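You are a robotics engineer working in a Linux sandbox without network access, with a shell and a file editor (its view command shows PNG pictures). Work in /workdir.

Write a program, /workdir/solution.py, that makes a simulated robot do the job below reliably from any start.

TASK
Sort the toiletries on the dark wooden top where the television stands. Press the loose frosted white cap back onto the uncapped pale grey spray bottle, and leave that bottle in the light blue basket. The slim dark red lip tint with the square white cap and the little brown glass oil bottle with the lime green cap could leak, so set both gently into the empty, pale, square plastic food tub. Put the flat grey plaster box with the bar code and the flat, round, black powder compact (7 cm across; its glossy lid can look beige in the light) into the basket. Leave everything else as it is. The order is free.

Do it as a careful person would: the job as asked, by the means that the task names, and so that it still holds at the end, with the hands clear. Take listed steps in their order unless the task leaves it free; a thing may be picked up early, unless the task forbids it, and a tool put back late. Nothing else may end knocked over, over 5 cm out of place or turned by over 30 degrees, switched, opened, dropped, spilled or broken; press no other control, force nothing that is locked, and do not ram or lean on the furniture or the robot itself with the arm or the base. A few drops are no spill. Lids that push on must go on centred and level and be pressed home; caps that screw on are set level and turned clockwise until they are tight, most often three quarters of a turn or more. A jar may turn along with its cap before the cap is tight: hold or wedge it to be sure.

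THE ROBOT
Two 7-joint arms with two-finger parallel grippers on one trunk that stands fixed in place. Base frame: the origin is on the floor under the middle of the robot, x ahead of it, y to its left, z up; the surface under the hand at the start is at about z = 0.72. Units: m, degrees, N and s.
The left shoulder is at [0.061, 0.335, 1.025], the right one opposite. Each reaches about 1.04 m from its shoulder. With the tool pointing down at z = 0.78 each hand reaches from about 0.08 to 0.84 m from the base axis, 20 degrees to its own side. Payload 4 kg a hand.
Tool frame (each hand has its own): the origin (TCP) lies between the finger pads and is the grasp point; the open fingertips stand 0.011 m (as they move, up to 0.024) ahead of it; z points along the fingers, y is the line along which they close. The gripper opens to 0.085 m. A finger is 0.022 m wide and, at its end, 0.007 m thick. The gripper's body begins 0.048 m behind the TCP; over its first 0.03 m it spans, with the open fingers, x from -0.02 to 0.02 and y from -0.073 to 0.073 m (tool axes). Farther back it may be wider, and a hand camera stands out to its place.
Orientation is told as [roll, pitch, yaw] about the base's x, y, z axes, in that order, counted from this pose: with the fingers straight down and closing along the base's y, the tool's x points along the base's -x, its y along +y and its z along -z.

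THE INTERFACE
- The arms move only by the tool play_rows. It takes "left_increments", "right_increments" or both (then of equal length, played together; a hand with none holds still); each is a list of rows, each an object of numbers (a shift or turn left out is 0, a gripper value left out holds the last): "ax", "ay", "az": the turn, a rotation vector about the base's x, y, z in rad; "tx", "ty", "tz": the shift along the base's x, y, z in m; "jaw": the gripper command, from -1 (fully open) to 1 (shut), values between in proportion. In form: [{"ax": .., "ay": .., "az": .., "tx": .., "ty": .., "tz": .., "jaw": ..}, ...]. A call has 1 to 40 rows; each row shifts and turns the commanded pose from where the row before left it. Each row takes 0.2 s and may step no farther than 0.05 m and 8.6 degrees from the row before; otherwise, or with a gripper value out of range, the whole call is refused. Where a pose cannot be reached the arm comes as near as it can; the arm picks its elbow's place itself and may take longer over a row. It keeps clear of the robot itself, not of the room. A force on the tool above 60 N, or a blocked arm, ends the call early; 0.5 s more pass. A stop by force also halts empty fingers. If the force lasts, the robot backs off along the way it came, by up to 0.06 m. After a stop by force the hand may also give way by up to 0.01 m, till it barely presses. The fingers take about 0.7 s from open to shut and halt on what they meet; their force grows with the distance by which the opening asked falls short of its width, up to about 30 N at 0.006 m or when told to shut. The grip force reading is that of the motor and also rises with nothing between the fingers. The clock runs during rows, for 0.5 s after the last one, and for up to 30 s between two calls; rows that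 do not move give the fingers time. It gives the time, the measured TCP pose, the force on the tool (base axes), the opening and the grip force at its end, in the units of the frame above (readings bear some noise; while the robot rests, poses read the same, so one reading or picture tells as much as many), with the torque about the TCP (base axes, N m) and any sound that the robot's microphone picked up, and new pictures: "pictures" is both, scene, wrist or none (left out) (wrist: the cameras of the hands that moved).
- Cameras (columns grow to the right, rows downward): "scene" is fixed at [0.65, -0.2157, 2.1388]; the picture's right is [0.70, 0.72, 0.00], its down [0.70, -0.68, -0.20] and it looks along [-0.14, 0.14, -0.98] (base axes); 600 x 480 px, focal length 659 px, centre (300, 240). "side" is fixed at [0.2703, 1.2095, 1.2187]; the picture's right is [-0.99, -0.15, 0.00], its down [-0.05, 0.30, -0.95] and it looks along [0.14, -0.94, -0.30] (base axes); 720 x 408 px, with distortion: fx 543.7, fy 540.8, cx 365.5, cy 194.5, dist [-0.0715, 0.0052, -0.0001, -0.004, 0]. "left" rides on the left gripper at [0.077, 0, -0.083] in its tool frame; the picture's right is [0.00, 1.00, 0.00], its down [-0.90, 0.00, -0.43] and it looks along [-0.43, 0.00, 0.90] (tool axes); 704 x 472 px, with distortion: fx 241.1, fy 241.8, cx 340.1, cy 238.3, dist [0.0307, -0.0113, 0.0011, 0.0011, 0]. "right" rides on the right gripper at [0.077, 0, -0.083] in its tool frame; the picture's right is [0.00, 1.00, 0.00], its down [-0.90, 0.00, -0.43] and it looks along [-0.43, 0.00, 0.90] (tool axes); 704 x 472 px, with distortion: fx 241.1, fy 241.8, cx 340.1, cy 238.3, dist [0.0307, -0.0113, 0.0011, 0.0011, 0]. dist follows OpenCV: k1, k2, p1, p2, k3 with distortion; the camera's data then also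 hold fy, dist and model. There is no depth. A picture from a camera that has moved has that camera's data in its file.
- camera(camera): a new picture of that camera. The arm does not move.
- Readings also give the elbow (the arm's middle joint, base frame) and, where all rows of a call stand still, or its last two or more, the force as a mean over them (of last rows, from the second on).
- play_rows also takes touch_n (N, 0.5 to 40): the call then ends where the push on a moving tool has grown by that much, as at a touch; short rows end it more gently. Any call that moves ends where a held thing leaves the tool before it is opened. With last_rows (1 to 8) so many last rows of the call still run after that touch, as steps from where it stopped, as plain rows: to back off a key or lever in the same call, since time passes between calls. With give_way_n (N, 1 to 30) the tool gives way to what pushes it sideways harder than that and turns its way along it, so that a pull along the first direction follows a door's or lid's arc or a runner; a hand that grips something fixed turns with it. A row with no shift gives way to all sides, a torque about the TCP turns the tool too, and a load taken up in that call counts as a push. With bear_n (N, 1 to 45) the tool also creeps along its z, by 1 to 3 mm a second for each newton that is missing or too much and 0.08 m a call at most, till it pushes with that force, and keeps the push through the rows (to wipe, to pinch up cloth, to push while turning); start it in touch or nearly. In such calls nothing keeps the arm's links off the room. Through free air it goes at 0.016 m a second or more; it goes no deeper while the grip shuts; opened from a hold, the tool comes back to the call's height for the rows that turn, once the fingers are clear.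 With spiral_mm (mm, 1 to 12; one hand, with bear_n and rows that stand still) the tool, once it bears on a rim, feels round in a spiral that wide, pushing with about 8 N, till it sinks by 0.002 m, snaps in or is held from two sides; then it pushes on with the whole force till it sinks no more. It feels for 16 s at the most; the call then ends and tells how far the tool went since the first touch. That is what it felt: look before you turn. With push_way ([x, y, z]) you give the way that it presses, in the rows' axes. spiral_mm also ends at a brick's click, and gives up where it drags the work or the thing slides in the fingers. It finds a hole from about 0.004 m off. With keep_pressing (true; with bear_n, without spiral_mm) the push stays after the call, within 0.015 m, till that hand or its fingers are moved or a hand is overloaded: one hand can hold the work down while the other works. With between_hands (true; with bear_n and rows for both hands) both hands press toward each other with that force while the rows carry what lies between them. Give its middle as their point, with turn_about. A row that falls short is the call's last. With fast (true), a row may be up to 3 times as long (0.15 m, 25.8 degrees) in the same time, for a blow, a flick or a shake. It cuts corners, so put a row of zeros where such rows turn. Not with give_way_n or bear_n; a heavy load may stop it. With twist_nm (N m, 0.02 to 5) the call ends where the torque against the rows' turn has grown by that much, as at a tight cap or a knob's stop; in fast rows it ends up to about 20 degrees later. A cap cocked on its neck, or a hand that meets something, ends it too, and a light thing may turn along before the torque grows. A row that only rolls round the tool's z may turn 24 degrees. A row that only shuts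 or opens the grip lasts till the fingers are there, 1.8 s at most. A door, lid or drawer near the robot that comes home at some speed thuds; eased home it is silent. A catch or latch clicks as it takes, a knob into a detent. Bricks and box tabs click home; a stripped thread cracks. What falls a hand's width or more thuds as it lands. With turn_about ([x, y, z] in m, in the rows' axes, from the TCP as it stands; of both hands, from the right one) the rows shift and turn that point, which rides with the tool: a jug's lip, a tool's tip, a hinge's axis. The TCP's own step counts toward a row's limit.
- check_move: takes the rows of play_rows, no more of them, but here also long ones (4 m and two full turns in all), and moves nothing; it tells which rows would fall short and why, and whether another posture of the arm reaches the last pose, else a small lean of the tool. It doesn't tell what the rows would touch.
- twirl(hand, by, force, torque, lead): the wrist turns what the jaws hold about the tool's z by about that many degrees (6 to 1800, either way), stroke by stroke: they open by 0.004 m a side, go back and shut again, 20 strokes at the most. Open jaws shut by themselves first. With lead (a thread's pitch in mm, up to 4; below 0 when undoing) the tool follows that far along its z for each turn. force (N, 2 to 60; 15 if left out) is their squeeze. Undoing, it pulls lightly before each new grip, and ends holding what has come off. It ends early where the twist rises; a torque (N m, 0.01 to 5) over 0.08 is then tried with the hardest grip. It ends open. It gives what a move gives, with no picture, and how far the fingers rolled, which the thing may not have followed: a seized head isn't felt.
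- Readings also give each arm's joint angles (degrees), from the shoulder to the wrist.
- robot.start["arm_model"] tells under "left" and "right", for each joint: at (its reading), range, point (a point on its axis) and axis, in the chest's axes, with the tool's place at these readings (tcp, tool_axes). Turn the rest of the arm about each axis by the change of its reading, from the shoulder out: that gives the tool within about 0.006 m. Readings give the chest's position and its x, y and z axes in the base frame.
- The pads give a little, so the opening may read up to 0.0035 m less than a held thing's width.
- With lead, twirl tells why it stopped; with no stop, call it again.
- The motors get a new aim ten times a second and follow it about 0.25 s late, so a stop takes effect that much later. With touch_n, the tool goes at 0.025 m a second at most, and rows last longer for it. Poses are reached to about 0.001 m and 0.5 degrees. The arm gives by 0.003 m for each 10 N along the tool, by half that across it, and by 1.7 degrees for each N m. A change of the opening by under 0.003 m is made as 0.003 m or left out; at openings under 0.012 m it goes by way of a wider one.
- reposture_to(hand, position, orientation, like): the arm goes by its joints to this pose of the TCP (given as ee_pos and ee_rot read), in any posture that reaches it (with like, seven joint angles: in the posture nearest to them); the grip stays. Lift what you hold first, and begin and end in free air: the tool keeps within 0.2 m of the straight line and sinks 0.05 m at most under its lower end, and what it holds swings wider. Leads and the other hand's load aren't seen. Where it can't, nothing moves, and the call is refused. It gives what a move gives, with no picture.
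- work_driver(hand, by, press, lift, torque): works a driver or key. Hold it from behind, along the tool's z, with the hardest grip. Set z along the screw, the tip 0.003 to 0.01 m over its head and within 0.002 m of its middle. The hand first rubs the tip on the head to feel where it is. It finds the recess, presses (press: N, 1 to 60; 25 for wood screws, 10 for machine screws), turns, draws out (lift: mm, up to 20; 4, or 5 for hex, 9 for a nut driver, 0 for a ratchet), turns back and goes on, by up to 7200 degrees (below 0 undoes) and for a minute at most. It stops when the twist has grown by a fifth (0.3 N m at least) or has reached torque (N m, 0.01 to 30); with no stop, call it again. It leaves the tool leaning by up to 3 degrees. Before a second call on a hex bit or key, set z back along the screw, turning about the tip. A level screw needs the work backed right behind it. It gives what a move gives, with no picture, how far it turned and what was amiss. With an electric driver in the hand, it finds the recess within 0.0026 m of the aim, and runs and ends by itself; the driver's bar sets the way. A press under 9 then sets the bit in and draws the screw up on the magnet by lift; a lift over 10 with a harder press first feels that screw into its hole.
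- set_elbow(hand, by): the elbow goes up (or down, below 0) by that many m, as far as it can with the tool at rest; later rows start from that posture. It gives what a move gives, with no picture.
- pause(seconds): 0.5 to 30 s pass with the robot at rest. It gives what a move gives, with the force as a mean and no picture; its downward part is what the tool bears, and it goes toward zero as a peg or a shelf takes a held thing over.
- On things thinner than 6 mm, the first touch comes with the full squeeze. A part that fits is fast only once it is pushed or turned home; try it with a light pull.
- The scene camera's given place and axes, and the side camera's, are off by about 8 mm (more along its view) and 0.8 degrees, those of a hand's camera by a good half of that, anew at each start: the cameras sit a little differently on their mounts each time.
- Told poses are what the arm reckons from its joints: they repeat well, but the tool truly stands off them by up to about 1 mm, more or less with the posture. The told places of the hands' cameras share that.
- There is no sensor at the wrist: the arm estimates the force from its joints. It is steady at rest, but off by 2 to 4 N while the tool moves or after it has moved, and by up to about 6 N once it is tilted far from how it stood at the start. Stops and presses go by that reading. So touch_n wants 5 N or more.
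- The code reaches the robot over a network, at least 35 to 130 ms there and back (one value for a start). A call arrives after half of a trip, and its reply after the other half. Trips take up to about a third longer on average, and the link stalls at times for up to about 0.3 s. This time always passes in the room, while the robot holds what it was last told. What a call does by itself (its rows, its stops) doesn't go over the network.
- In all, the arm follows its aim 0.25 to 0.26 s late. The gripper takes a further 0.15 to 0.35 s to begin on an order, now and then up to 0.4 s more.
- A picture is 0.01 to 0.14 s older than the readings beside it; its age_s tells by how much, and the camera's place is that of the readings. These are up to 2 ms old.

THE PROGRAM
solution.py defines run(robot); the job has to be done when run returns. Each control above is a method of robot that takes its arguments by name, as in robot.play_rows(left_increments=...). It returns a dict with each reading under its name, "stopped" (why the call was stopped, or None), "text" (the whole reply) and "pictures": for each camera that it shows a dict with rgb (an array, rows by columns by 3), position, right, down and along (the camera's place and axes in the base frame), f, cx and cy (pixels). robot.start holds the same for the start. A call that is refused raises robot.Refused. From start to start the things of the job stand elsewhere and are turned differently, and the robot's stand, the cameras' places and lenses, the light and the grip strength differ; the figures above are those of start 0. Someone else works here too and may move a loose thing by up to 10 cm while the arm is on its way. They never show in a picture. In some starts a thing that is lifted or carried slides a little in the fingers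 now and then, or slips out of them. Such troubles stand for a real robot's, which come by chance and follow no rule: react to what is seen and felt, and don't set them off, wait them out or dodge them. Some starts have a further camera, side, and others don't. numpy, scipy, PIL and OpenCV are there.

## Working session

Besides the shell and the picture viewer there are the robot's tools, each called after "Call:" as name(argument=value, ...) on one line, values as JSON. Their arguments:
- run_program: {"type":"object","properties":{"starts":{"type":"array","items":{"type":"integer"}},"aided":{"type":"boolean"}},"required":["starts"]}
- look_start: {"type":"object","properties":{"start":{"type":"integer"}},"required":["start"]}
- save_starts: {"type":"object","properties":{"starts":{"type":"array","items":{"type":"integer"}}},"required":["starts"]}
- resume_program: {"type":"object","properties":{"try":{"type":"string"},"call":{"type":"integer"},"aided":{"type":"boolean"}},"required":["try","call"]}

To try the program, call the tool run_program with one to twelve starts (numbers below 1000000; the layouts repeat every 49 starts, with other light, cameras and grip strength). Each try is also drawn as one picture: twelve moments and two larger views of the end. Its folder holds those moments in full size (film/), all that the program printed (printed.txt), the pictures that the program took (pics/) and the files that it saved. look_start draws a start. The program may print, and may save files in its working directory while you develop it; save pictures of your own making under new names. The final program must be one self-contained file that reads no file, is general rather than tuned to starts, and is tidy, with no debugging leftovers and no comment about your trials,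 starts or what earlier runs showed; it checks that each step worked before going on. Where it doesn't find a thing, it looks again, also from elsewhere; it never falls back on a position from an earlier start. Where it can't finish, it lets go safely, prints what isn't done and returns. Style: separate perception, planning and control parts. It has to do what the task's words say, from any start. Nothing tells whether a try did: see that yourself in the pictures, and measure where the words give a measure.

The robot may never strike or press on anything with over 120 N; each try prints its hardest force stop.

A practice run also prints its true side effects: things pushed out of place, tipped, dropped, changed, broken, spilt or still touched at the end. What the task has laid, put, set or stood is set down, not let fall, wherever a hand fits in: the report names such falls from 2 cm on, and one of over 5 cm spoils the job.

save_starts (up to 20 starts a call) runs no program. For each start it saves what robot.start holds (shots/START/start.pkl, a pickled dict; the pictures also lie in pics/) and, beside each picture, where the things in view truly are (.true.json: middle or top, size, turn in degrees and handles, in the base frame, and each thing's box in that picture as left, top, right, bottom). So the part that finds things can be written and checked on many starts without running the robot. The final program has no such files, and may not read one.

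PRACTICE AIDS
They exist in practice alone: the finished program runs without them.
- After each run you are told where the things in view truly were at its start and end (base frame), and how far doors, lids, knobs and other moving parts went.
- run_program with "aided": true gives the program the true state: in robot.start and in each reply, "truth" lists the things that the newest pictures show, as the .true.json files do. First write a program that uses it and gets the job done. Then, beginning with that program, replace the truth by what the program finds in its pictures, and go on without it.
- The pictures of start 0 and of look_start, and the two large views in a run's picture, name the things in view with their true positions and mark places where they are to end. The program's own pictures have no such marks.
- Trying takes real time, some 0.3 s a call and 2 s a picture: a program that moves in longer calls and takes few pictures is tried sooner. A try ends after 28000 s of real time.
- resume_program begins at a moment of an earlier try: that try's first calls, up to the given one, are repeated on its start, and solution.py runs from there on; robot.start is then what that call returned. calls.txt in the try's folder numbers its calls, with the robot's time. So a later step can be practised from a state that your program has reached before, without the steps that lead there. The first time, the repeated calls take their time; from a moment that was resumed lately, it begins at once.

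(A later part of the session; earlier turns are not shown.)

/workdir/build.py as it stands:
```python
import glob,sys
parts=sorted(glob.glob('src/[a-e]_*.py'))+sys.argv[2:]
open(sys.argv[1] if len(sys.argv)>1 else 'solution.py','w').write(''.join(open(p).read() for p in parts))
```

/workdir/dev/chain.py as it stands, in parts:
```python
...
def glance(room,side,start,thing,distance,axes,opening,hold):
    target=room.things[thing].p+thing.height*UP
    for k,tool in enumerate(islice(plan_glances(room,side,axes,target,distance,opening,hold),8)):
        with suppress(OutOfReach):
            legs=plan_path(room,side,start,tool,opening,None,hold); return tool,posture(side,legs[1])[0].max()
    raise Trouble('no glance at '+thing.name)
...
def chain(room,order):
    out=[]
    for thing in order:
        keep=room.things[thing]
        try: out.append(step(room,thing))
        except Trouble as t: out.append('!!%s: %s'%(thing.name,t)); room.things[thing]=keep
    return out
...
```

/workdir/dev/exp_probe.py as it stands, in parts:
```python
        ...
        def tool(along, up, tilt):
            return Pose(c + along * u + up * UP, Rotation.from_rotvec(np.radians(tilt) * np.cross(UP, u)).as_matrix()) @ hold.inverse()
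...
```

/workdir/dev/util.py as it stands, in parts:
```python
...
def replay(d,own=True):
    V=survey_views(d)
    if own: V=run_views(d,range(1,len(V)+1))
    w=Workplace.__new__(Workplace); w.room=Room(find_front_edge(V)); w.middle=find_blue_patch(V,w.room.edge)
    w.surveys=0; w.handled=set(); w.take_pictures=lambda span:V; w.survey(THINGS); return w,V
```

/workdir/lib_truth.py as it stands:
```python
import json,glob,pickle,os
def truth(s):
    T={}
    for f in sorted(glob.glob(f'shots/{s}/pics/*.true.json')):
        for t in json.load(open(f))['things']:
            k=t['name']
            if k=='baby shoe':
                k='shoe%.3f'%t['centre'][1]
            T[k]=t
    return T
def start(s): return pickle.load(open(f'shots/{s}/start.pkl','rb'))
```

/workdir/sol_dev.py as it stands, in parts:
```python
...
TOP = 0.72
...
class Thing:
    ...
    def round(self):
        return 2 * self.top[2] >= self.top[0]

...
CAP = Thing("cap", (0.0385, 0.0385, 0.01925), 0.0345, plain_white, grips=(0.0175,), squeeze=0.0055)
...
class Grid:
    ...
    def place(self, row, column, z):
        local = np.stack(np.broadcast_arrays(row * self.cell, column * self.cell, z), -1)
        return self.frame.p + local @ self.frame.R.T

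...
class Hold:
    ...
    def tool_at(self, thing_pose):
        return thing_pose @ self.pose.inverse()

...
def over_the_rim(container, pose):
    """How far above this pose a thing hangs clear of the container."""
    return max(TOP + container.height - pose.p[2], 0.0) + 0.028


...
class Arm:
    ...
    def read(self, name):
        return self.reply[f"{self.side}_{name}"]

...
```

Call:
run_program(starts=[10,15,16,20,3], aided=true)

```text
start 10: the program ran to its end; ended at 366 s after 341 calls; force stops 0; side effects: none; picture: runs/044_start10/film.png
truly, at the start (base frame, m): face mist bottle middle [0.517, -0.021, 0.779], turned -15.0 degrees; lip tint middle [0.604, 0.133, 0.757], turned -110.0 degrees; food box middle [0.878, 0.424, 0.745], turned 63.0 degrees; hair oil bottle middle [0.799, 0.149, 0.755], turned -135.0 degrees; powder compact middle [0.834, 0.284, 0.725], turned 116.0 degrees; plastic basket middle [0.561, 0.051, 0.774], turned -148.0 degrees; plaster box middle [0.326, -0.13, 0.729], turned -85.0 degrees; television middle [0.609, -0.206, 0.925], turned -135.0 degrees; face mist bottle button middle [0.517, -0.021, 0.848], slid to -0.0 (shut 0.0, open 0.005); face mist bottle cap middle [0.481, -0.113, 0.738], turned -135.0 degrees; body scrub tube middle [0.5, 0.023, 0.782], turned 144.0 degrees; lip tint cap middle [0.604, 0.133, 0.803], turned -110.0 degrees; floss box lid middle [0.461, -0.2, 0.733], turned to -0.0 degrees (shut 0.0, open 105.0); pill box lid middle [0.371, -0.125, 0.732], turned to -0.0 degrees (shut 0.0, open 105.0); eraser middle [0.427, -0.193, 0.724], turned -130.0 degrees; floss box middle [0.461, -0.2, 0.725], turned -148.0 degrees
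truly, at the end (base frame, m): face mist bottle middle [0.517, -0.021, 0.779], turned -15.0 degrees; lip tint middle [0.888, 0.407, 0.757], turned -119.0 degrees; food box middle [0.882, 0.428, 0.745], turned 67.0 degrees; hair oil bottle middle [0.872, 0.443, 0.758], turned -98.0 degrees; powder compact middle [0.833, 0.278, 0.726], turned 115.0 degrees; plastic basket middle [0.561, 0.051, 0.774], turned -148.0 degrees; plaster box middle [0.326, -0.13, 0.729], turned -85.0 degrees; pill box lid middle [0.371, -0.125, 0.732], turned to -0.0 degrees (shut 0.0, open 105.0); face mist bottle button middle [0.517, -0.021, 0.848], slid to -0.0 (shut 0.0, open 0.005); battery pack middle [0.365, -0.212, 0.728], turned -131.0 degrees; paper slip middle [0.417, -0.086, 0.72], its own corners [[0.427, -0.037, 0.72], [0.369, -0.103, 0.72], [0.407, -0.136, 0.72], [0.465, -0.069, 0.72]], 100% lying open; eraser middle [0.427, -0.193, 0.724], turned -130.0 degrees; face wash tube middle [0.525, 0.083, 0.782], turned 95.0 degrees; face mist bottle cap middle [0.481, -0.113, 0.738], turned -135.0 degrees; hair pin middle [0.39, -0.255, 0.723], turned -139.0 degrees; body scrub tube middle [0.5, 0.023, 0.782], turned 144.0 degrees
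truly, parts that move: face mist bottle button slides from 0 (shut) to 5 (open) mm: -0 at the start, -0 to -0 on the way, -0 at the end; floss box lid turns from 0 (shut) to 105 (open) degrees: -0 at the start, -0 to -0 on the way, -0 at the end; pill box lid turns from 0 (shut) to 105 (open) degrees: -0 at the start, -0 to -0 on the way, -0 at the end; television power button slides from 0 (shut) to 2 (open) mm: -0 at the start, -0 to -0 on the way, -0 at the end; powder compact lid turns from 0 (shut) to 110 (open) degrees: -0 at the start, -0 to -0 on the way, -0 at the end; earbud case lid turns from 0 (shut) to 105 (open) degrees: -0 at the start, -0 to -0 on the way, -0 at the end
oil bottle []
lip tint []
t=366 hooks  []

start 15: the program ran to its end; ended at 430 s after 423 calls; force stops 0; side effects: none; picture: runs/044_start15/film.png
truly, at the start (base frame, m): face mist bottle middle [0.588, -0.021, 0.779], turned -15.0 degrees; lip tint middle [0.675, 0.133, 0.757], turned -110.0 degrees; food box middle [0.929, 0.294, 0.745], turned 108.0 degrees; hair oil bottle middle [0.87, 0.148, 0.755], turned -135.0 degrees; powder compact middle [0.744, 0.233, 0.725], turned -55.0 degrees; plastic basket middle [0.632, 0.051, 0.774], turned -148.0 degrees; plaster box middle [0.397, -0.13, 0.729], turned -85.0 degrees; face mist bottle button middle [0.588, -0.021, 0.848], slid to -0.0 (shut 0.0, open 0.005); television middle [0.68, -0.206, 0.925], turned -135.0 degrees; body scrub tube middle [0.571, 0.023, 0.782], turned 144.0 degrees; pill box lid middle [0.442, -0.125, 0.732], turned to -0.0 degrees (shut 0.0, open 105.0); face mist bottle cap middle [0.552, -0.113, 0.738], turned -135.0 degrees; pill box middle [0.442, -0.125, 0.724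], turned -157.0 degrees; paper slip middle [0.488, -0.086, 0.72], its own corners [[0.498, -0.037, 0.72], [0.44, -0.103, 0.72], [0.478, -0.136, 0.72], [0.536, -0.069, 0.72]], 100% lying open; day cream tube middle [0.568, 0.065, 0.78], turned 116.0 degrees; floss box lid middle [0.531, -0.2, 0.733], turned to -0.0 degrees (shut 0.0, open 105.0)
truly, at the end (base frame, m): face mist bottle middle [0.588, -0.021, 0.779], turned -15.0 degrees; lip tint middle [0.666, 0.12, 0.778], turned -57.0 degrees; food box middle [0.929, 0.294, 0.745], turned 109.0 degrees; hair oil bottle middle [0.938, 0.31, 0.758], turned -71.0 degrees; powder compact middle [0.744, 0.233, 0.725], turned -55.0 degrees; plastic basket middle [0.632, 0.051, 0.774], turned -148.0 degrees; plaster box middle [0.397, -0.13, 0.729], turned -85.0 degrees; lip tint cap middle [0.623, 0.105, 0.773], turned -57.0 degrees; face wash tube middle [0.595, 0.082, 0.782], turned 92.0 degrees; day cream tube middle [0.567, 0.064, 0.78], turned 116.0 degrees
truly, parts that move: face mist bottle button slides from 0 (shut) to 5 (open) mm: -0 at the start, -0 to -0 on the way, -0 at the end; pill box lid turns from 0 (shut) to 105 (open) degrees: -0 at the start, -0 to -0 on the way, -0 at the end; floss box lid turns from 0 (shut) to 105 (open) degrees: -0 at the start, -0 to -0 on the way, -0 at the end; earbud case lid turns from 0 (shut) to 105 (open) degrees: -0 at the start, -0 to -0 on the way, -0 at the end; powder compact lid turns from 0 (shut) to 110 (open) degrees: -0 at the start, -0 to -0 on the way, -0 at the end; television power button slides from 0 (shut) to 2 (open) mm: -0 at the start, -0 to -0 on the way, -0 at the end
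oil bottle []
lip tint ['the lip tint was not found']
t=430 hooks  ['267.9 !! Trouble the lip tint was not found', '345.6 !! Trouble the lip tint was not found', '425.9 !! Trouble the lip tint was not found']

start 16: the program ran to its end; ended at 410 s after 382 calls; force stops 0; side effects: none; picture: runs/044_start16/film.png
truly, at the start (base frame, m): face mist bottle middle [0.482, -0.056, 0.779], turned -15.0 degrees; lip tint middle [0.569, 0.098, 0.757], turned -110.0 degrees; food box middle [0.863, 0.361, 0.745], turned -176.0 degrees; hair oil bottle middle [0.764, 0.113, 0.755], turned -135.0 degrees; powder compact middle [0.693, 0.247, 0.725], turned 171.0 degrees; plastic basket middle [0.526, 0.016, 0.774], turned -148.0 degrees; plaster box middle [0.291, -0.165, 0.729], turned -85.0 degrees; face mist bottle button middle [0.482, -0.056, 0.848], slid to -0.0 (shut 0.0, open 0.005); television middle [0.574, -0.241, 0.925], turned -135.0 degrees; body scrub tube middle [0.465, -0.012, 0.782], turned 144.0 degrees; day cream tube middle [0.462, 0.029, 0.78], turned 116.0 degrees; baby shoe middle [0.539, -0.001, 0.774]; face wash tube middle [0.489, 0.048, 0.782], turned 95.0 degrees; lip tint cap middle [0.569, 0.098, 0.803], turned -110.0 degrees; face mist bottle cap middle [0.445, -0.148, 0.738], turned -135.0 degrees; baby shoe middle [0.586, 0.033, 0.774]
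truly, at the end (base frame, m): face mist bottle middle [0.482, -0.056, 0.779], turned -15.0 degrees; lip tint middle [0.844, 0.284, 0.729], turned 110.0 degrees; food box middle [0.865, 0.358, 0.745], turned -174.0 degrees; hair oil bottle middle [0.876, 0.372, 0.758], turned -62.0 degrees; powder compact middle [0.693, 0.247, 0.725], turned 171.0 degrees; plastic basket middle [0.526, 0.016, 0.774], turned -148.0 degrees; plaster box middle [0.291, -0.165, 0.729], turned -85.0 degrees; face mist bottle button middle [0.482, -0.056, 0.848], slid to -0.0 (shut 0.0, open 0.005); body scrub tube middle [0.465, -0.012, 0.782], turned 144.0 degrees; day cream tube middle [0.462, 0.029, 0.78], turned 116.0 degrees; pill box lid middle [0.336, -0.16, 0.732], turned to -0.0 degrees (shut 0.0, open 105.0); pill box middle [0.336, -0.161, 0.724], turned -157.0 degrees; paper slip middle [0.382, -0.122, 0.72], its own corners [[0.392, -0.072, 0.72], [0.334, -0.138, 0.72], [0.372, -0.171, 0.72], [0.43, -0.105, 0.72]], 100% lying open; face wash tube middle [0.489, 0.048, 0.782], turned 95.0 degrees; face mist bottle cap middle [0.445, -0.148, 0.738], turned -135.0 degrees; television middle [0.574, -0.241, 0.925], turned -135.0 degrees
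truly, parts that move: face mist bottle button slides from 0 (shut) to 5 (open) mm: -0 at the start, -0 to -0 on the way, -0 at the end; pill box lid turns from 0 (shut) to 105 (open) degrees: -0 at the start, -0 to -0 on the way, -0 at the end; powder compact lid turns from 0 (shut) to 110 (open) degrees: -0 at the start, -0 to -0 on the way, -0 at the end; television power button slides from 0 (shut) to 2 (open) mm: -0 at the start, -0 to -0 on the way, -0 at the end; floss box lid turns from 0 (shut) to 105 (open) degrees: -0 at the start, -0 to -0 on the way, -0 at the end; earbud case lid turns from 0 (shut) to 105 (open) degrees: -0 at the start, -0 to -0 on the way, -0 at the end
oil bottle []
lip tint ['the lip tint is not where it should be']
t=410 hooks  ['234.8 !! Trouble no way to take and place the lip tint', '296.9 !! Trouble no way to take and place the lip tint', '402.1 !! Trouble the lip tint is not where it should be']

start 20: the program ran to its end; ended at 490 s after 490 calls; force stops 0; side effects: none; picture: runs/044_start20/film.png
truly, at the start (base frame, m): face mist bottle middle [0.623, -0.056, 0.779], turned -15.0 degrees; lip tint middle [0.71, 0.098, 0.757], turned -110.0 degrees; food box middle [0.914, 0.25, 0.745], turned 17.0 degrees; hair oil bottle middle [0.905, 0.113, 0.755], turned -135.0 degrees; powder compact middle [0.805, 0.147, 0.725], turned -81.0 degrees; plastic basket middle [0.667, 0.016, 0.774], turned -148.0 degrees; plaster box middle [0.432, -0.165, 0.729], turned -85.0 degrees; face mist bottle button middle [0.623, -0.056, 0.848], slid to -0.0 (shut 0.0, open 0.005); television middle [0.715, -0.241, 0.925], turned -135.0 degrees; pill box lid middle [0.477, -0.16, 0.732], turned to -0.0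 degrees (shut 0.0, open 105.0); pill box middle [0.478, -0.16, 0.724], turned -157.0 degrees; body scrub tube middle [0.607, -0.012, 0.782], turned 144.0 degrees; paper slip middle [0.523, -0.122, 0.72], its own corners [[0.533, -0.072, 0.72], [0.476, -0.138, 0.72], [0.513, -0.171, 0.72], [0.571, -0.105, 0.72]], 100% lying open; face mist bottle cap middle [0.587, -0.148, 0.738], turned -135.0 degrees; battery pack middle [0.471, -0.248, 0.728], turned -131.0 degrees; day cream tube middle [0.603, 0.029, 0.78], turned 116.0 degrees
truly, at the end (base frame, m): face mist bottle middle [0.623, -0.056, 0.779], turned -15.0 degrees; lip tint middle [0.867, 0.107, 0.729], turned 122.0 degrees; food box middle [0.914, 0.25, 0.745], turned 17.0 degrees; hair oil bottle middle [0.93, 0.242, 0.758], turned -70.0 degrees; powder compact middle [0.805, 0.146, 0.725], turned -81.0 degrees; plastic basket middle [0.667, 0.016, 0.774], turned -148.0 degrees; plaster box middle [0.432, -0.165, 0.729], turned -85.0 degrees; pill box lid middle [0.477, -0.16, 0.732], turned to -0.0 degrees (shut 0.0, open 105.0); face mist bottle button middle [0.623, -0.056, 0.848], slid to -0.0 (shut 0.0, open 0.005); battery pack middle [0.471, -0.248, 0.728], turned -131.0 degrees; paper slip middle [0.523, -0.122, 0.72], its own corners [[0.533, -0.072, 0.72], [0.476, -0.138, 0.72], [0.513, -0.171, 0.72], [0.571, -0.105, 0.72]], 100% lying open; eraser middle [0.533, -0.228, 0.724], turned -130.0 degrees; hair pin middle [0.496, -0.291, 0.723], turned -139.0 degrees; face mist bottle cap middle [0.587, -0.148, 0.738], turned -135.0 degrees; television middle [0.715, -0.241, 0.925], turned -135.0 degrees; clear pin tray middle [0.502, -0.294, 0.726], turned -133.0 degrees
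truly, parts that move: face mist bottle button slides from 0 (shut) to 5 (open) mm: -0 at the start, -0 to -0 on the way, -0 at the end; pill box lid turns from 0 (shut) to 105 (open) degrees: -0 at the start, -0 to -0 on the way, -0 at the end; earbud case lid turns from 0 (shut) to 105 (open) degrees: -0 at the start, -0 to -0 on the way, -0 at the end; powder compact lid turns from 0 (shut) to 110 (open) degrees: -0 at the start, -0 to -0 on the way, -0 at the end; television power button slides from 0 (shut) to 2 (open) mm: -0 at the start, -0 to -0 on the way, -0 at the end; floss box lid turns from 0 (shut) to 105 (open) degrees: -0 at the start, -0 to -0 on the way, -0 at the end
oil bottle []
lip tint ['no way to take and place the lip tint']
t=490 hooks  ['137.1 !! Trouble the oil bottle slipped in the fingers', '357.9 !! Trouble no way to take and place the lip tint', '421.6 !! Trouble no way to take and place the lip tint', '478.0 !! Trouble no way to take and place the lip tint']

start 3: the program ran to its end; ended at 397 s after 391 calls; force stops 0; side effects: none; picture: runs/044_start3/film.png
truly, at the start (base frame, m): face mist bottle middle [0.588, -0.021, 0.779], turned -15.0 degrees; lip tint middle [0.675, 0.133, 0.757], turned -110.0 degrees; food box middle [0.891, 0.25, 0.745], turned -56.0 degrees; hair oil bottle middle [0.87, 0.149, 0.755], turned -135.0 degrees; powder compact middle [0.744, 0.198, 0.725], turned 147.0 degrees; plastic basket middle [0.632, 0.052, 0.774], turned -148.0 degrees; plaster box middle [0.397, -0.13, 0.729], turned -85.0 degrees; television middle [0.68, -0.206, 0.925], turned -135.0 degrees; face mist bottle button middle [0.588, -0.021, 0.848], slid to -0.0 (shut 0.0, open 0.005); lip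 tint cap middle [0.675, 0.133, 0.803], turned -110.0 degrees; pill box lid middle [0.442, -0.125, 0.732], turned to -0.0 degrees (shut 0.0, open 105.0); pill box middle [0.442, -0.125, 0.724], turned -157.0 degrees; face mist bottle cap middle [0.552, -0.113, 0.738], turned -135.0 degrees; body scrub tube middle [0.571, 0.023, 0.782], turned 144.0 degrees; battery pack middle [0.436, -0.212, 0.728], turned -131.0 degrees; floss box lid middle [0.531, -0.2, 0.733], turned to -0.0 degrees (shut 0.0, open 105.0)
truly, at the end (base frame, m): face mist bottle middle [0.588, -0.021, 0.779], turned -15.0 degrees; lip tint middle [0.658, 0.124, 0.737], turned -72.0 degrees; food box middle [0.891, 0.25, 0.745], turned -56.0 degrees; hair oil bottle middle [0.909, 0.247, 0.758], turned -69.0 degrees; powder compact middle [0.744, 0.198, 0.725], turned 147.0 degrees; plastic basket middle [0.632, 0.052, 0.774], turned -148.0 degrees; plaster box middle [0.397, -0.13, 0.729], turned -85.0 degrees; pill box lid middle [0.442, -0.125, 0.732], turned to -0.0 degrees (shut 0.0, open 105.0); face mist bottle button middle [0.588, -0.021, 0.848], slid to -0.0 (shut 0.0, open 0.005); battery pack middle [0.436, -0.212, 0.728], turned -131.0 degrees; paper slip middle [0.488, -0.086, 0.72], its own corners [[0.498, -0.037, 0.72], [0.44, -0.103, 0.72], [0.478, -0.136, 0.72], [0.536, -0.069, 0.72]], 100% lying open; eraser middle [0.498, -0.193, 0.724], turned -130.0 degrees; face mist bottle cap middle [0.552, -0.113, 0.738], turned -135.0 degrees; body scrub tube middle [0.571, 0.023, 0.782], turned 144.0 degrees; television middle [0.68, -0.206, 0.925], turned -135.0 degrees; hair pin middle [0.46, -0.255, 0.723], turned -139.0 degrees
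truly, parts that move: face mist bottle button slides from 0 (shut) to 5 (open) mm: -0 at the start, -0 to -0 on the way, -0 at the end; pill box lid turns from 0 (shut) to 105 (open) degrees: -0 at the start, -0 to -0 on the way, -0 at the end; floss box lid turns from 0 (shut) to 105 (open) degrees: -0 at the start, -0 to -0 on the way, -0 at the end; powder compact lid turns from 0 (shut) to 110 (open) degrees: -0 at the start, -0 to -0 on the way, -0 at the end; television power button slides from 0 (shut) to 2 (open) mm: -0 at the start, -0 to -0 on the way, -0 at the end; earbud case lid turns from 0 (shut) to 105 (open) degrees: -0 at the start, -0 to -0 on the way, -0 at the end
oil bottle []
lip tint ['the lip tint was not found']
t=397 hooks  ['235.9 !! Trouble the lip tint was not found', '311.4 !! Trouble the lip tint was not found', '377.6 !! Trouble the lip tint was not found']
```

```bash
cd /workdir; for s in 16 20; do echo "== $s"; awk '/TOPPLE/{f=1} f' runs/044_start$s/log.txt | grep -vE "locate (basket|spray|cap|plaster|powder|tub|oil)|confirm#[0-9]* (basket|spray|cap|plaster|powder|tub|oil)" | cut -c1-150 | head -30; done; grep -B8 -A14 "slipped in" runs/044_start20/log.txt | cut -c1-170; python -m dev.why runs/044_start16 TINT 1 | awk '$5!="inf"' & python -m dev.why runs/044_start20 TINT -1 | awk '$5!="inf"'; wait
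```

```text
== 16
187.1 TOPPLE lip tint [0.867 0.355 0.837]
188.4    X#173 play_rows heard: thud
234.8   rod#59 lip tint ('0.63', 'err [-0.7, -0.6, 5.2] tilt 57', 52)
234.8 locate lip tint err [-0.7, -0.6, 5.2] tilt 57 None
234.8 !! Trouble no way to take and place the lip tint
296.9 confirm#75 lip tint True 0.61 1.00 err [-1.9, -0.2, 5.8] tilt 57
296.9 locate lip tint err [-1.9, -0.2, 5.8] tilt 57 None
296.9 !! Trouble no way to take and place the lip tint
350.2 confirm#90 lip tint True 0.59 1.00 err [-1.9, -1.6, 6.5] tilt 57
350.2 locate lip tint err [-1.9, -1.6, 6.5] tilt 57 None
350.2 MOVE lip tint left False L75 tilts [49, 90] overlap 0.0270 play 0.005 0s
371.2   lower 0.8363 False l [0.8845, 0.3388, 0.8361] h-11 l25 q[-28, 53, 24] F[1.1, -0.1, 0.8] o0.0276/0
374.0   lower 0.7952 False l [0.8844, 0.3388, 0.7951] h-11 l25 q[-28, 49, 25] F[1.3, -0.2, -0.3] o0.0276/0
376.0   grip l [0.8844, 0.3388, 0.7955] h-11 l25 q[-28, 49, 25] F[1.0, 0.0, 1.1] o0.0184/19
393.1   lower 0.7609 False l [0.799, 0.2678, 0.7607] h-160 l-15 q[6, 51, 149] F[0.1, 0.5, 0.4] o0.0184/20
395.0   lower 0.7089 True l [0.7997, 0.2686, 0.7557] h-160 l-15 q[6, 51, 149] F[-0.7, 0.7, -0.3] o0.0181/20
397.5 LEFT [0.874 0.295 0.729] [-0.94 -0.34 -0.  ]
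402.1 confirm#93 lip tint False 0.26 1.00 err [-1.8, -0.1, -0.5] tilt 90
402.1   rod#93 lip tint ('0.35', 'err [437.4, 153.0, 10.8] tilt 90', 94)
402.1 locate lip tint False 0.31
402.1 !! Trouble the lip tint is not where it should be
== 20
299.4 TOPPLE lip tint [0.849 0.166 0.77 ]
357.9   rod#92 lip tint ('0.89', 'err [0.7, -2.1, -0.3] tilt 90', 90)
357.9 locate lip tint err [0.7, -2.1, -0.3] tilt 90 0.37
357.9 !! Trouble no way to take and place the lip tint
421.6 confirm#109 lip tint True 0.81 1.00 err [0.3, -0.2, -0.3] tilt 90
421.6 locate lip tint err [0.3, -0.2, -0.3] tilt 90 None
421.6 !! Trouble no way to take and place the lip tint
478.0 confirm#126 lip tint True 0.83 1.00 err [0.5, -1.7, -0.3] tilt 90
478.0 locate lip tint err [0.5, -1.7, -0.3] tilt 90 None
478.0 !! Trouble no way to take and place the lip tint
109.3 MOVE oil bottle left True L38 tilts [0, 0] overlap 0.0335 play 0.008 0s
124.7 confirm#35 oil bottle True 1.00 1.00 err [-0.1, 0.1, 0.0] tilt 0
128.3   lower 0.8287 False l [0.897, 0.1214, 0.8279] h-44 l38 q[-24, 47, 51] F[1.1, -1.9, 0.5] o0.0367/0
128.3 confirm#36 oil bottle True 1.00 1.00 err [0.2, 0.1, 0.0] tilt 0
131.6   lower 0.7793 False l [0.8973, 0.121, 0.7795] h-44 l38 q[-24, 43, 54] F[0.6, -0.5, -0.5] o0.0367/0
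131.6 confirm#37 oil bottle True 1.00 1.00 err [0.1, -0.2, 0.0] tilt 0
133.1   grip l [0.8973, 0.1212, 0.7797] h-44 l38 q[-24, 43, 54] F[0.6, -0.3, -0.1] o0.0208/28
133.1 confirm#38 oil bottle True 1.00 1.00 err [0.6, -0.5, 0.0] tilt 0
137.1 !! Trouble the oil bottle slipped in the fingers
142.8   lower 0.8249 False l [0.8969, 0.1199, 0.8247] h-39 l38 q[-26, 42, 48] F[0.8, -1.6, -0.5] o0.0145/16
145.9   lower 0.7729 True l [0.8973, 0.1201, 0.8098] h-39 l39 q[-26, 40, 50] F[-0.4, -0.7, -1.5] o0.0145/16
148.1 LEFT [0.906 0.114 0.72 ] [0. 0. 1.]
196.3 confirm#55 basket True 0.93 1.00 err [0.2, -0.5, 0.0] tilt 0
196.3 locate basket err [0.2, -0.5, 0.0] tilt 0 None
196.3 confirm#55 tub True 0.99 1.00 err [0.1, 0.3, 0.0] tilt 0
196.3 locate tub err [0.1, 0.3, 0.0] tilt 0 None
196.3 confirm#55 spray bottle True 0.77 1.00 err [0.6, -0.3, -0.0] tilt None
196.3 locate spray bottle err [0.6, -0.3, -0.0] tilt None None
196.3 confirm#55 cap True 0.99 1.00 err [0.8, -0.3, -0.7] tilt 0
196.3 locate cap err [0.8, -0.3, -0.7] tilt 0 None
196.3 confirm#55 lip tint True 0.96 1.00 err [0.1, -0.7, 0.0] tilt 0
196.3 locate lip tint err [0.1, -0.7, 0.0] tilt 0 None
196.3 confirm#55 oil bottle True 0.94 1.00 err [0.7, -0.3, 0.0] tilt 0
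[0.83543877 0.34660085 0.73051217] [ 0.78499551 -0.10865694  0.60989813]
left h-7 l22 strain 0.6 [ 0.69 -5.38 48.34 13.11] gaps -0.004 0.013
left h-7 l30 strain 0.5 [  0.65 -10.84  30.75  18.8 ] gaps -0.005 -0.002
left h-7 l37 strain 1.9 [  0.62 -27.08  15.69  35.37] gaps -0.007 -0.016
left h172 l-37 strain 3.2 [   0.62  -27.08   15.69 -144.63] gaps -0.007 -0.016
no way to take and place the lip tint
[0.89682673 0.12320335 0.72871139] [-0.84412257 -0.53615025  0.        ]
left h-147 l-60 strain 3.6 [ 0.69 74.75 56.1  65.52] gaps -0.010 -1.000
left h-147 l-52 strain 2.1 [ 0.69 64.04 53.55 75.85] gaps -0.011 -1.000
left h-147 l-45 strain 0.9 [ 0.7  51.84 53.64 88.07] gaps -0.011 -0.066
left h-147 l-37 strain 1.1 [  0.71  39.31  57.37 100.89] gaps -0.010 -0.061
left h32 l60 strain 4.0 [   0.69   74.75   56.1  -114.48] gaps -0.010 -0.048
left h32 l52 strain 2.3 [   0.69   64.04   53.55 -104.15] gaps -0.011 -0.042
left h32 l45 strain 0.9 [  0.7   51.84  53.64 -91.93] gaps -0.011 -0.043
left h32 l37 strain 0.9 [  0.71  39.31  57.37 -79.11] gaps -0.010 -0.036
no way to take and place the lip tint
```

```bash
cd /workdir && cat dev/chain.py
```

```text
"""The chain of plans for every stand, with one measured room carried over."""
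from dev.util import *
import sol_dev as S
def moved_room(base,Wb,s):
    P,W=true_poses('x_start%d'%s); T=W@Wb.inverse(); r=copy(base)
    r.edge=T@base.edge; r.grid=Grid(T@base.grid.frame,base.grid.shape,base.grid.cell)
    r.things={t:T@p for t,p in base.things.items()}
    for t in (TUB,COMPACT):
        if P[t] is None: return None
        r.things[t]=P[t]
    return r
def glance(room,side,start,thing,distance,axes,opening,hold):
    target=room.things[thing].p+thing.height*UP
    for k,tool in enumerate(islice(plan_glances(room,side,axes,target,distance,opening,hold),8)):
        with suppress(OutOfReach):
            legs=plan_path(room,side,start,tool,opening,None,hold); return tool,posture(side,legs[1])[0].max()
    raise Trouble('no glance at '+thing.name)
def step(room,thing):
    m=plan_move(room,thing,HANDS); side,hold,pose,goal=m.side,m.hold,m.start,m.end
    room.things[thing]=pose; tool=hold.tool_at(pose)
    over=pose.p[2]+thing.height-tool.p[2]+fingertip(hold.wide)+0.012
    home=Pose(SHOULDERS[side]+[0.3,0,0],tool_axes(0.0,0.0))
    home=plan_parking(room,side,home,[Pose(SHOULDERS[other_side(side)]+[0.3,0,0],home.R)])[0]
    plan_path(room,side,home,tool.shifted((over+0.04)*UP),hold.wide)
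    if not m.final:
        legs=plan_path(room,side,tool,hold.tool_at(goal).shifted(0.03*UP),hold.width,None,hold); room.things[thing]=goal
        t=hold.tool_at(goal); t=Pose(at_height(t.p,goal.p[2]+thing.height+0.04),t.R); glance(room,side,t,thing,0.22,t.R,hold.loose,None)
        return 'STOP[%s%d/%.3f %s bare %.3f]'%(side[0],round(np.degrees(np.arcsin(tool.R[2,0]))),posture(side,legs[1])[0].max(),goal.p[:2].round(2),room.bare_radius(goal.p[None])[0])+step(room,thing)
    G=GOALS[thing]; place,_=plan_place(room,side,hold,goal_spots(room,thing))
    g,r1=glance(room,side,tool,G,0.13+G.top[0]/2,hold.tool_at(place).R,hold.width,hold)
    above=0.042 if thing is CAP else max(TOP+G.height-place.p[2],0.0)+0.025
    legs=plan_path(room,side,g,hold.tool_at(place).shifted(above*UP),hold.width,None,hold)
    r2=posture(side,legs[1])[0].max()
    room.things[thing]=place; t=hold.tool_at(place); t=Pose(at_height(t.p,place.p[2]+thing.height+0.04),t.R)
    r3=posture(side,t)[0]
    if thing is CAP: plan_press(room,HANDS,place.p+CAP.height*UP)
    else: glance(room,side,t,thing if G is BASKET else G,0.22,t.R,hold.loose,None)
    return '%s%d/%.3f'%(side[0],round(np.degrees(np.arcsin(tool.R[2,0]))),max(r1,r2,r3))
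def chain(room,order):
    out=[]
    for thing in order:
        keep=room.things[thing]
        try: out.append(step(room,thing))
        except Trouble as t: out.append('!!%s: %s'%(thing.name,t)); room.things[thing]=keep
    return out
if __name__=='__main__':
    d=sys.argv[1]; w,V=replay(d); Wb=true_poses(d)[1]; del V
    order=[globals()[n] for n in sys.argv[2].split(',')]
    for s in (map(int,sys.argv[3:]) if sys.argv[3:] else range(49)):
        room=moved_room(w.room,Wb,s)
        if room is None: print(s,'no truth'); continue
        t0=time.time(); print(s,*chain(room,order),'%.0fs'%(time.time()-t0),flush=True)
```

```bash
cd /workdir && python - <<'EOF'
s=open('dev/chain.py').read()
s=s.replace('''    g,r1=glance(room,side,tool,G,0.13+G.top[0]/2,hold.tool_at(place).R,hold.width,hold)
    above=0.042 if thing is CAP else max(TOP+G.height-place.p[2],0.0)+0.025
''','''    g,r1=glance(room,side,tool,G,0.13+G.top[0]/2,hold.tool_at(place).R,hold.width,hold) if thing is CAP else (tool,0)
    above=0.042 if thing is CAP else over_the_rim(G,place)
''').replace("return '%s%d/%.3f'%(side[0],round(np.degrees(np.arcsin(tool.R[2,0]))),max(r1,r2,r3))","return '%s%d/%.0f/%.0f'%(side[0],round(np.degrees(np.arcsin(tool.R[2,0]))),1000*max(r1,r2,r3),1000*hold.overlap)")
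open('dev/chain.py','w').write(s)
s=open('dev/util.py').read().replace("w.handled=set();","w.handled={}; w.hunches={};"); open('dev/util.py','w').write(s)
EOF
(python -m dev.chain runs/032_start1011 CAP,OIL,TINT,COMPACT,PLASTERS $(seq 0 24) > /tmp/c1.txt 2>&1 &) ; python -m dev.chain runs/032_start1011 CAP,OIL,TINT,COMPACT,PLASTERS $(seq 25 48) > /tmp/c2.txt 2>&1; sleep 15; cat /tmp/c1.txt /tmp/c2.txt
```

```text
0 r0/489/17 l16/507/35 l0/569/21 r8/549/14 r-20/564/13 3s
1 r0/489/17 l-10/545/36 l0/569/21 l8/594/14 r-20/564/13 2s
2 l0/666/17 l31/685/34 l31/704/15 l24/706/11 r-20/653/7 2s
3 l0/668/17 l31/716/34 l31/692/15 l24/653/11 r-20/703/7 3s
4 l0/669/17 l31/656/34 l24/690/15 l8/641/14 r-20/605/7 2s
5 l0/666/17 l31/684/34 l8/686/27 l24/715/11 r-20/653/7 2s
6 l0/666/17 l31/683/34 l24/693/12 l8/675/14 r-20/653/7 3s
7 l0/669/17 l31/656/34 l24/668/15 l8/636/14 r-20/605/7 2s
8 l0/666/17 l31/684/42 l16/689/21 l24/706/11 r-20/653/7 2s
9 l0/621/17 l31/667/42 l8/670/20 l8/607/10 r-20/607/7 2s
10 l0/619/17 l31/683/34 l31/680/15 l16/686/12 r-20/655/7 2s
11 l0/482/17 l16/680/43 l16/702/15 l8/538/14 l-20/524/13 2s
12 l0/483/17 l16/672/43 l16/691/15 l8/524/14 l-20/493/13 3s
13 l0/619/17 l31/683/34 l31/677/15 l8/633/14 r-20/655/7 2s
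14 l0/669/17 l31/662/34 l24/669/15 l31/707/10 r-20/628/9 2s
15 l0/668/17 l38/698/34 l31/708/15 l16/650/12 r-20/702/7 2s
16 l0/621/17 l31/657/34 l24/677/15 l8/602/14 r-20/607/7 2s
17 l0/666/17 l31/712/34 l38/713/13 l16/664/12 r-20/653/7 2s
18 l0/666/17 l31/689/34 l31/705/15 l8/681/14 r-20/653/7 2s
19 l0/669/17 l31/710/34 l38/709/13 l16/644/12 r-20/605/7 2s
20 r0/657/17 l38/707/34 STOP[r31/0.714 [0.77 0.18] bare 0.039]l31/699/25 l31/692/10 r-20/704/7 3s
21 l0/669/17 l38/703/34 l38/724/15 l8/662/14 r-20/605/7 2s
22 l0/621/17 l-20/688/43 l8/702/20 l24/707/11 r-20/607/7 2s
23 l0/669/17 l31/700/34 l38/710/13 l24/617/11 r-20/605/7 2s
24 l0/619/17 l31/650/34 l16/700/15 l0/636/10 r-20/655/7 2s
25 l0/666/17 l31/711/34 l31/725/15 l16/668/12 r-20/653/7 2s
26 l0/619/17 l31/692/34 l24/700/21 l16/659/12 r-20/655/7 2s
27 l0/482/17 l-20/707/43 l16/700/21 l8/544/14 l-20/524/13 3s
28 r0/613/17 l38/701/34 STOP[l16/0.715 [0.8  0.17] bare 0.069]l31/727/25 l24/676/11 r-20/656/7 3s
29 l0/668/17 l31/714/34 l31/697/15 l8/699/14 r-20/682/7 2s
30 l0/669/17 l31/689/34 l38/702/13 l8/655/14 r-20/605/7 2s
31 r0/657/17 l38/707/34 STOP[r31/0.699 [0.76 0.17] bare 0.036]l24/711/49 l24/662/11 r-20/704/7 4s
32 l0/669/17 l38/720/34 l45/707/12 l16/646/12 r-20/605/7 2s
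33 l0/666/17 l31/688/34 l31/713/15 l16/680/12 r-20/653/7 2s
34 r0/657/17 l38/707/34 STOP[r38/0.716 [0.82 0.17] bare 0.081]l38/711/25 l24/661/11 r-20/704/7 3s
35 r0/671/17 l16/693/43 l8/681/20 l24/663/11 r8/606/8 3s
36 l0/668/17 l38/721/34 l38/720/13 l16/679/12 r-20/703/7 2s
37 l0/668/17 l31/716/34 l31/686/15 l8/713/14 r-20/682/7 2s
38 r0/613/17 l38/712/34 STOP[l24/0.708 [0.81 0.15] bare 0.087]l31/724/19 l16/673/12 r-20/656/7 3s
39 l0/666/17 l31/713/34 l38/714/13 l24/672/11 r-20/653/7 2s
40 l0/668/17 l31/716/42 l24/687/15 l16/688/12 r-20/702/7 2s
41 l0/666/17 l38/715/34 l38/699/13 l16/645/12 r-20/653/7 2s
42 l0/669/17 l31/667/34 l24/682/15 l31/694/10 r-20/628/9 2s
43 l0/669/17 l31/715/34 l38/718/15 l8/632/14 r-20/605/7 2s
44 l0/666/17 l38/712/34 l38/719/15 l16/638/12 r-20/653/7 2s
45 r0/569/17 l31/696/34 l31/723/15 l16/659/12 r-20/607/7 2s
46 r0/579/17 l16/600/35 l0/638/21 r8/661/14 r-10/613/15 3s
47 r0/569/17 l38/703/34 l31/725/15 l16/640/12 r-20/607/7 2s
48 r0/613/17 l38/677/34 l24/713/12 l24/663/11 r-20/656/7 2s
```

```bash
cd /workdir && rm -rf /tmp/src_v3 && cp -r src /tmp/src_v3 && python build.py solution.py dev/debug.py && awk 'length>120' src/*.py; tail -3 solution.py
```

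```text
    _pk.dump(dict(meta=_meta,errors={h:(a.mount_error.p,a.mount_error.R) for h,a in _job[0].arms.items() if a.mount_error}),open('meta.pkl','wb'))
    open('log.txt','w').write('\n'.join(_log)+'\n')
    print('t=%.0f'%_clock[0],'hooks',''.join(l.split()[-1][0] for l in _log if 'HOOK' in l),[l for l in _log if '!!' in l][:6])
```

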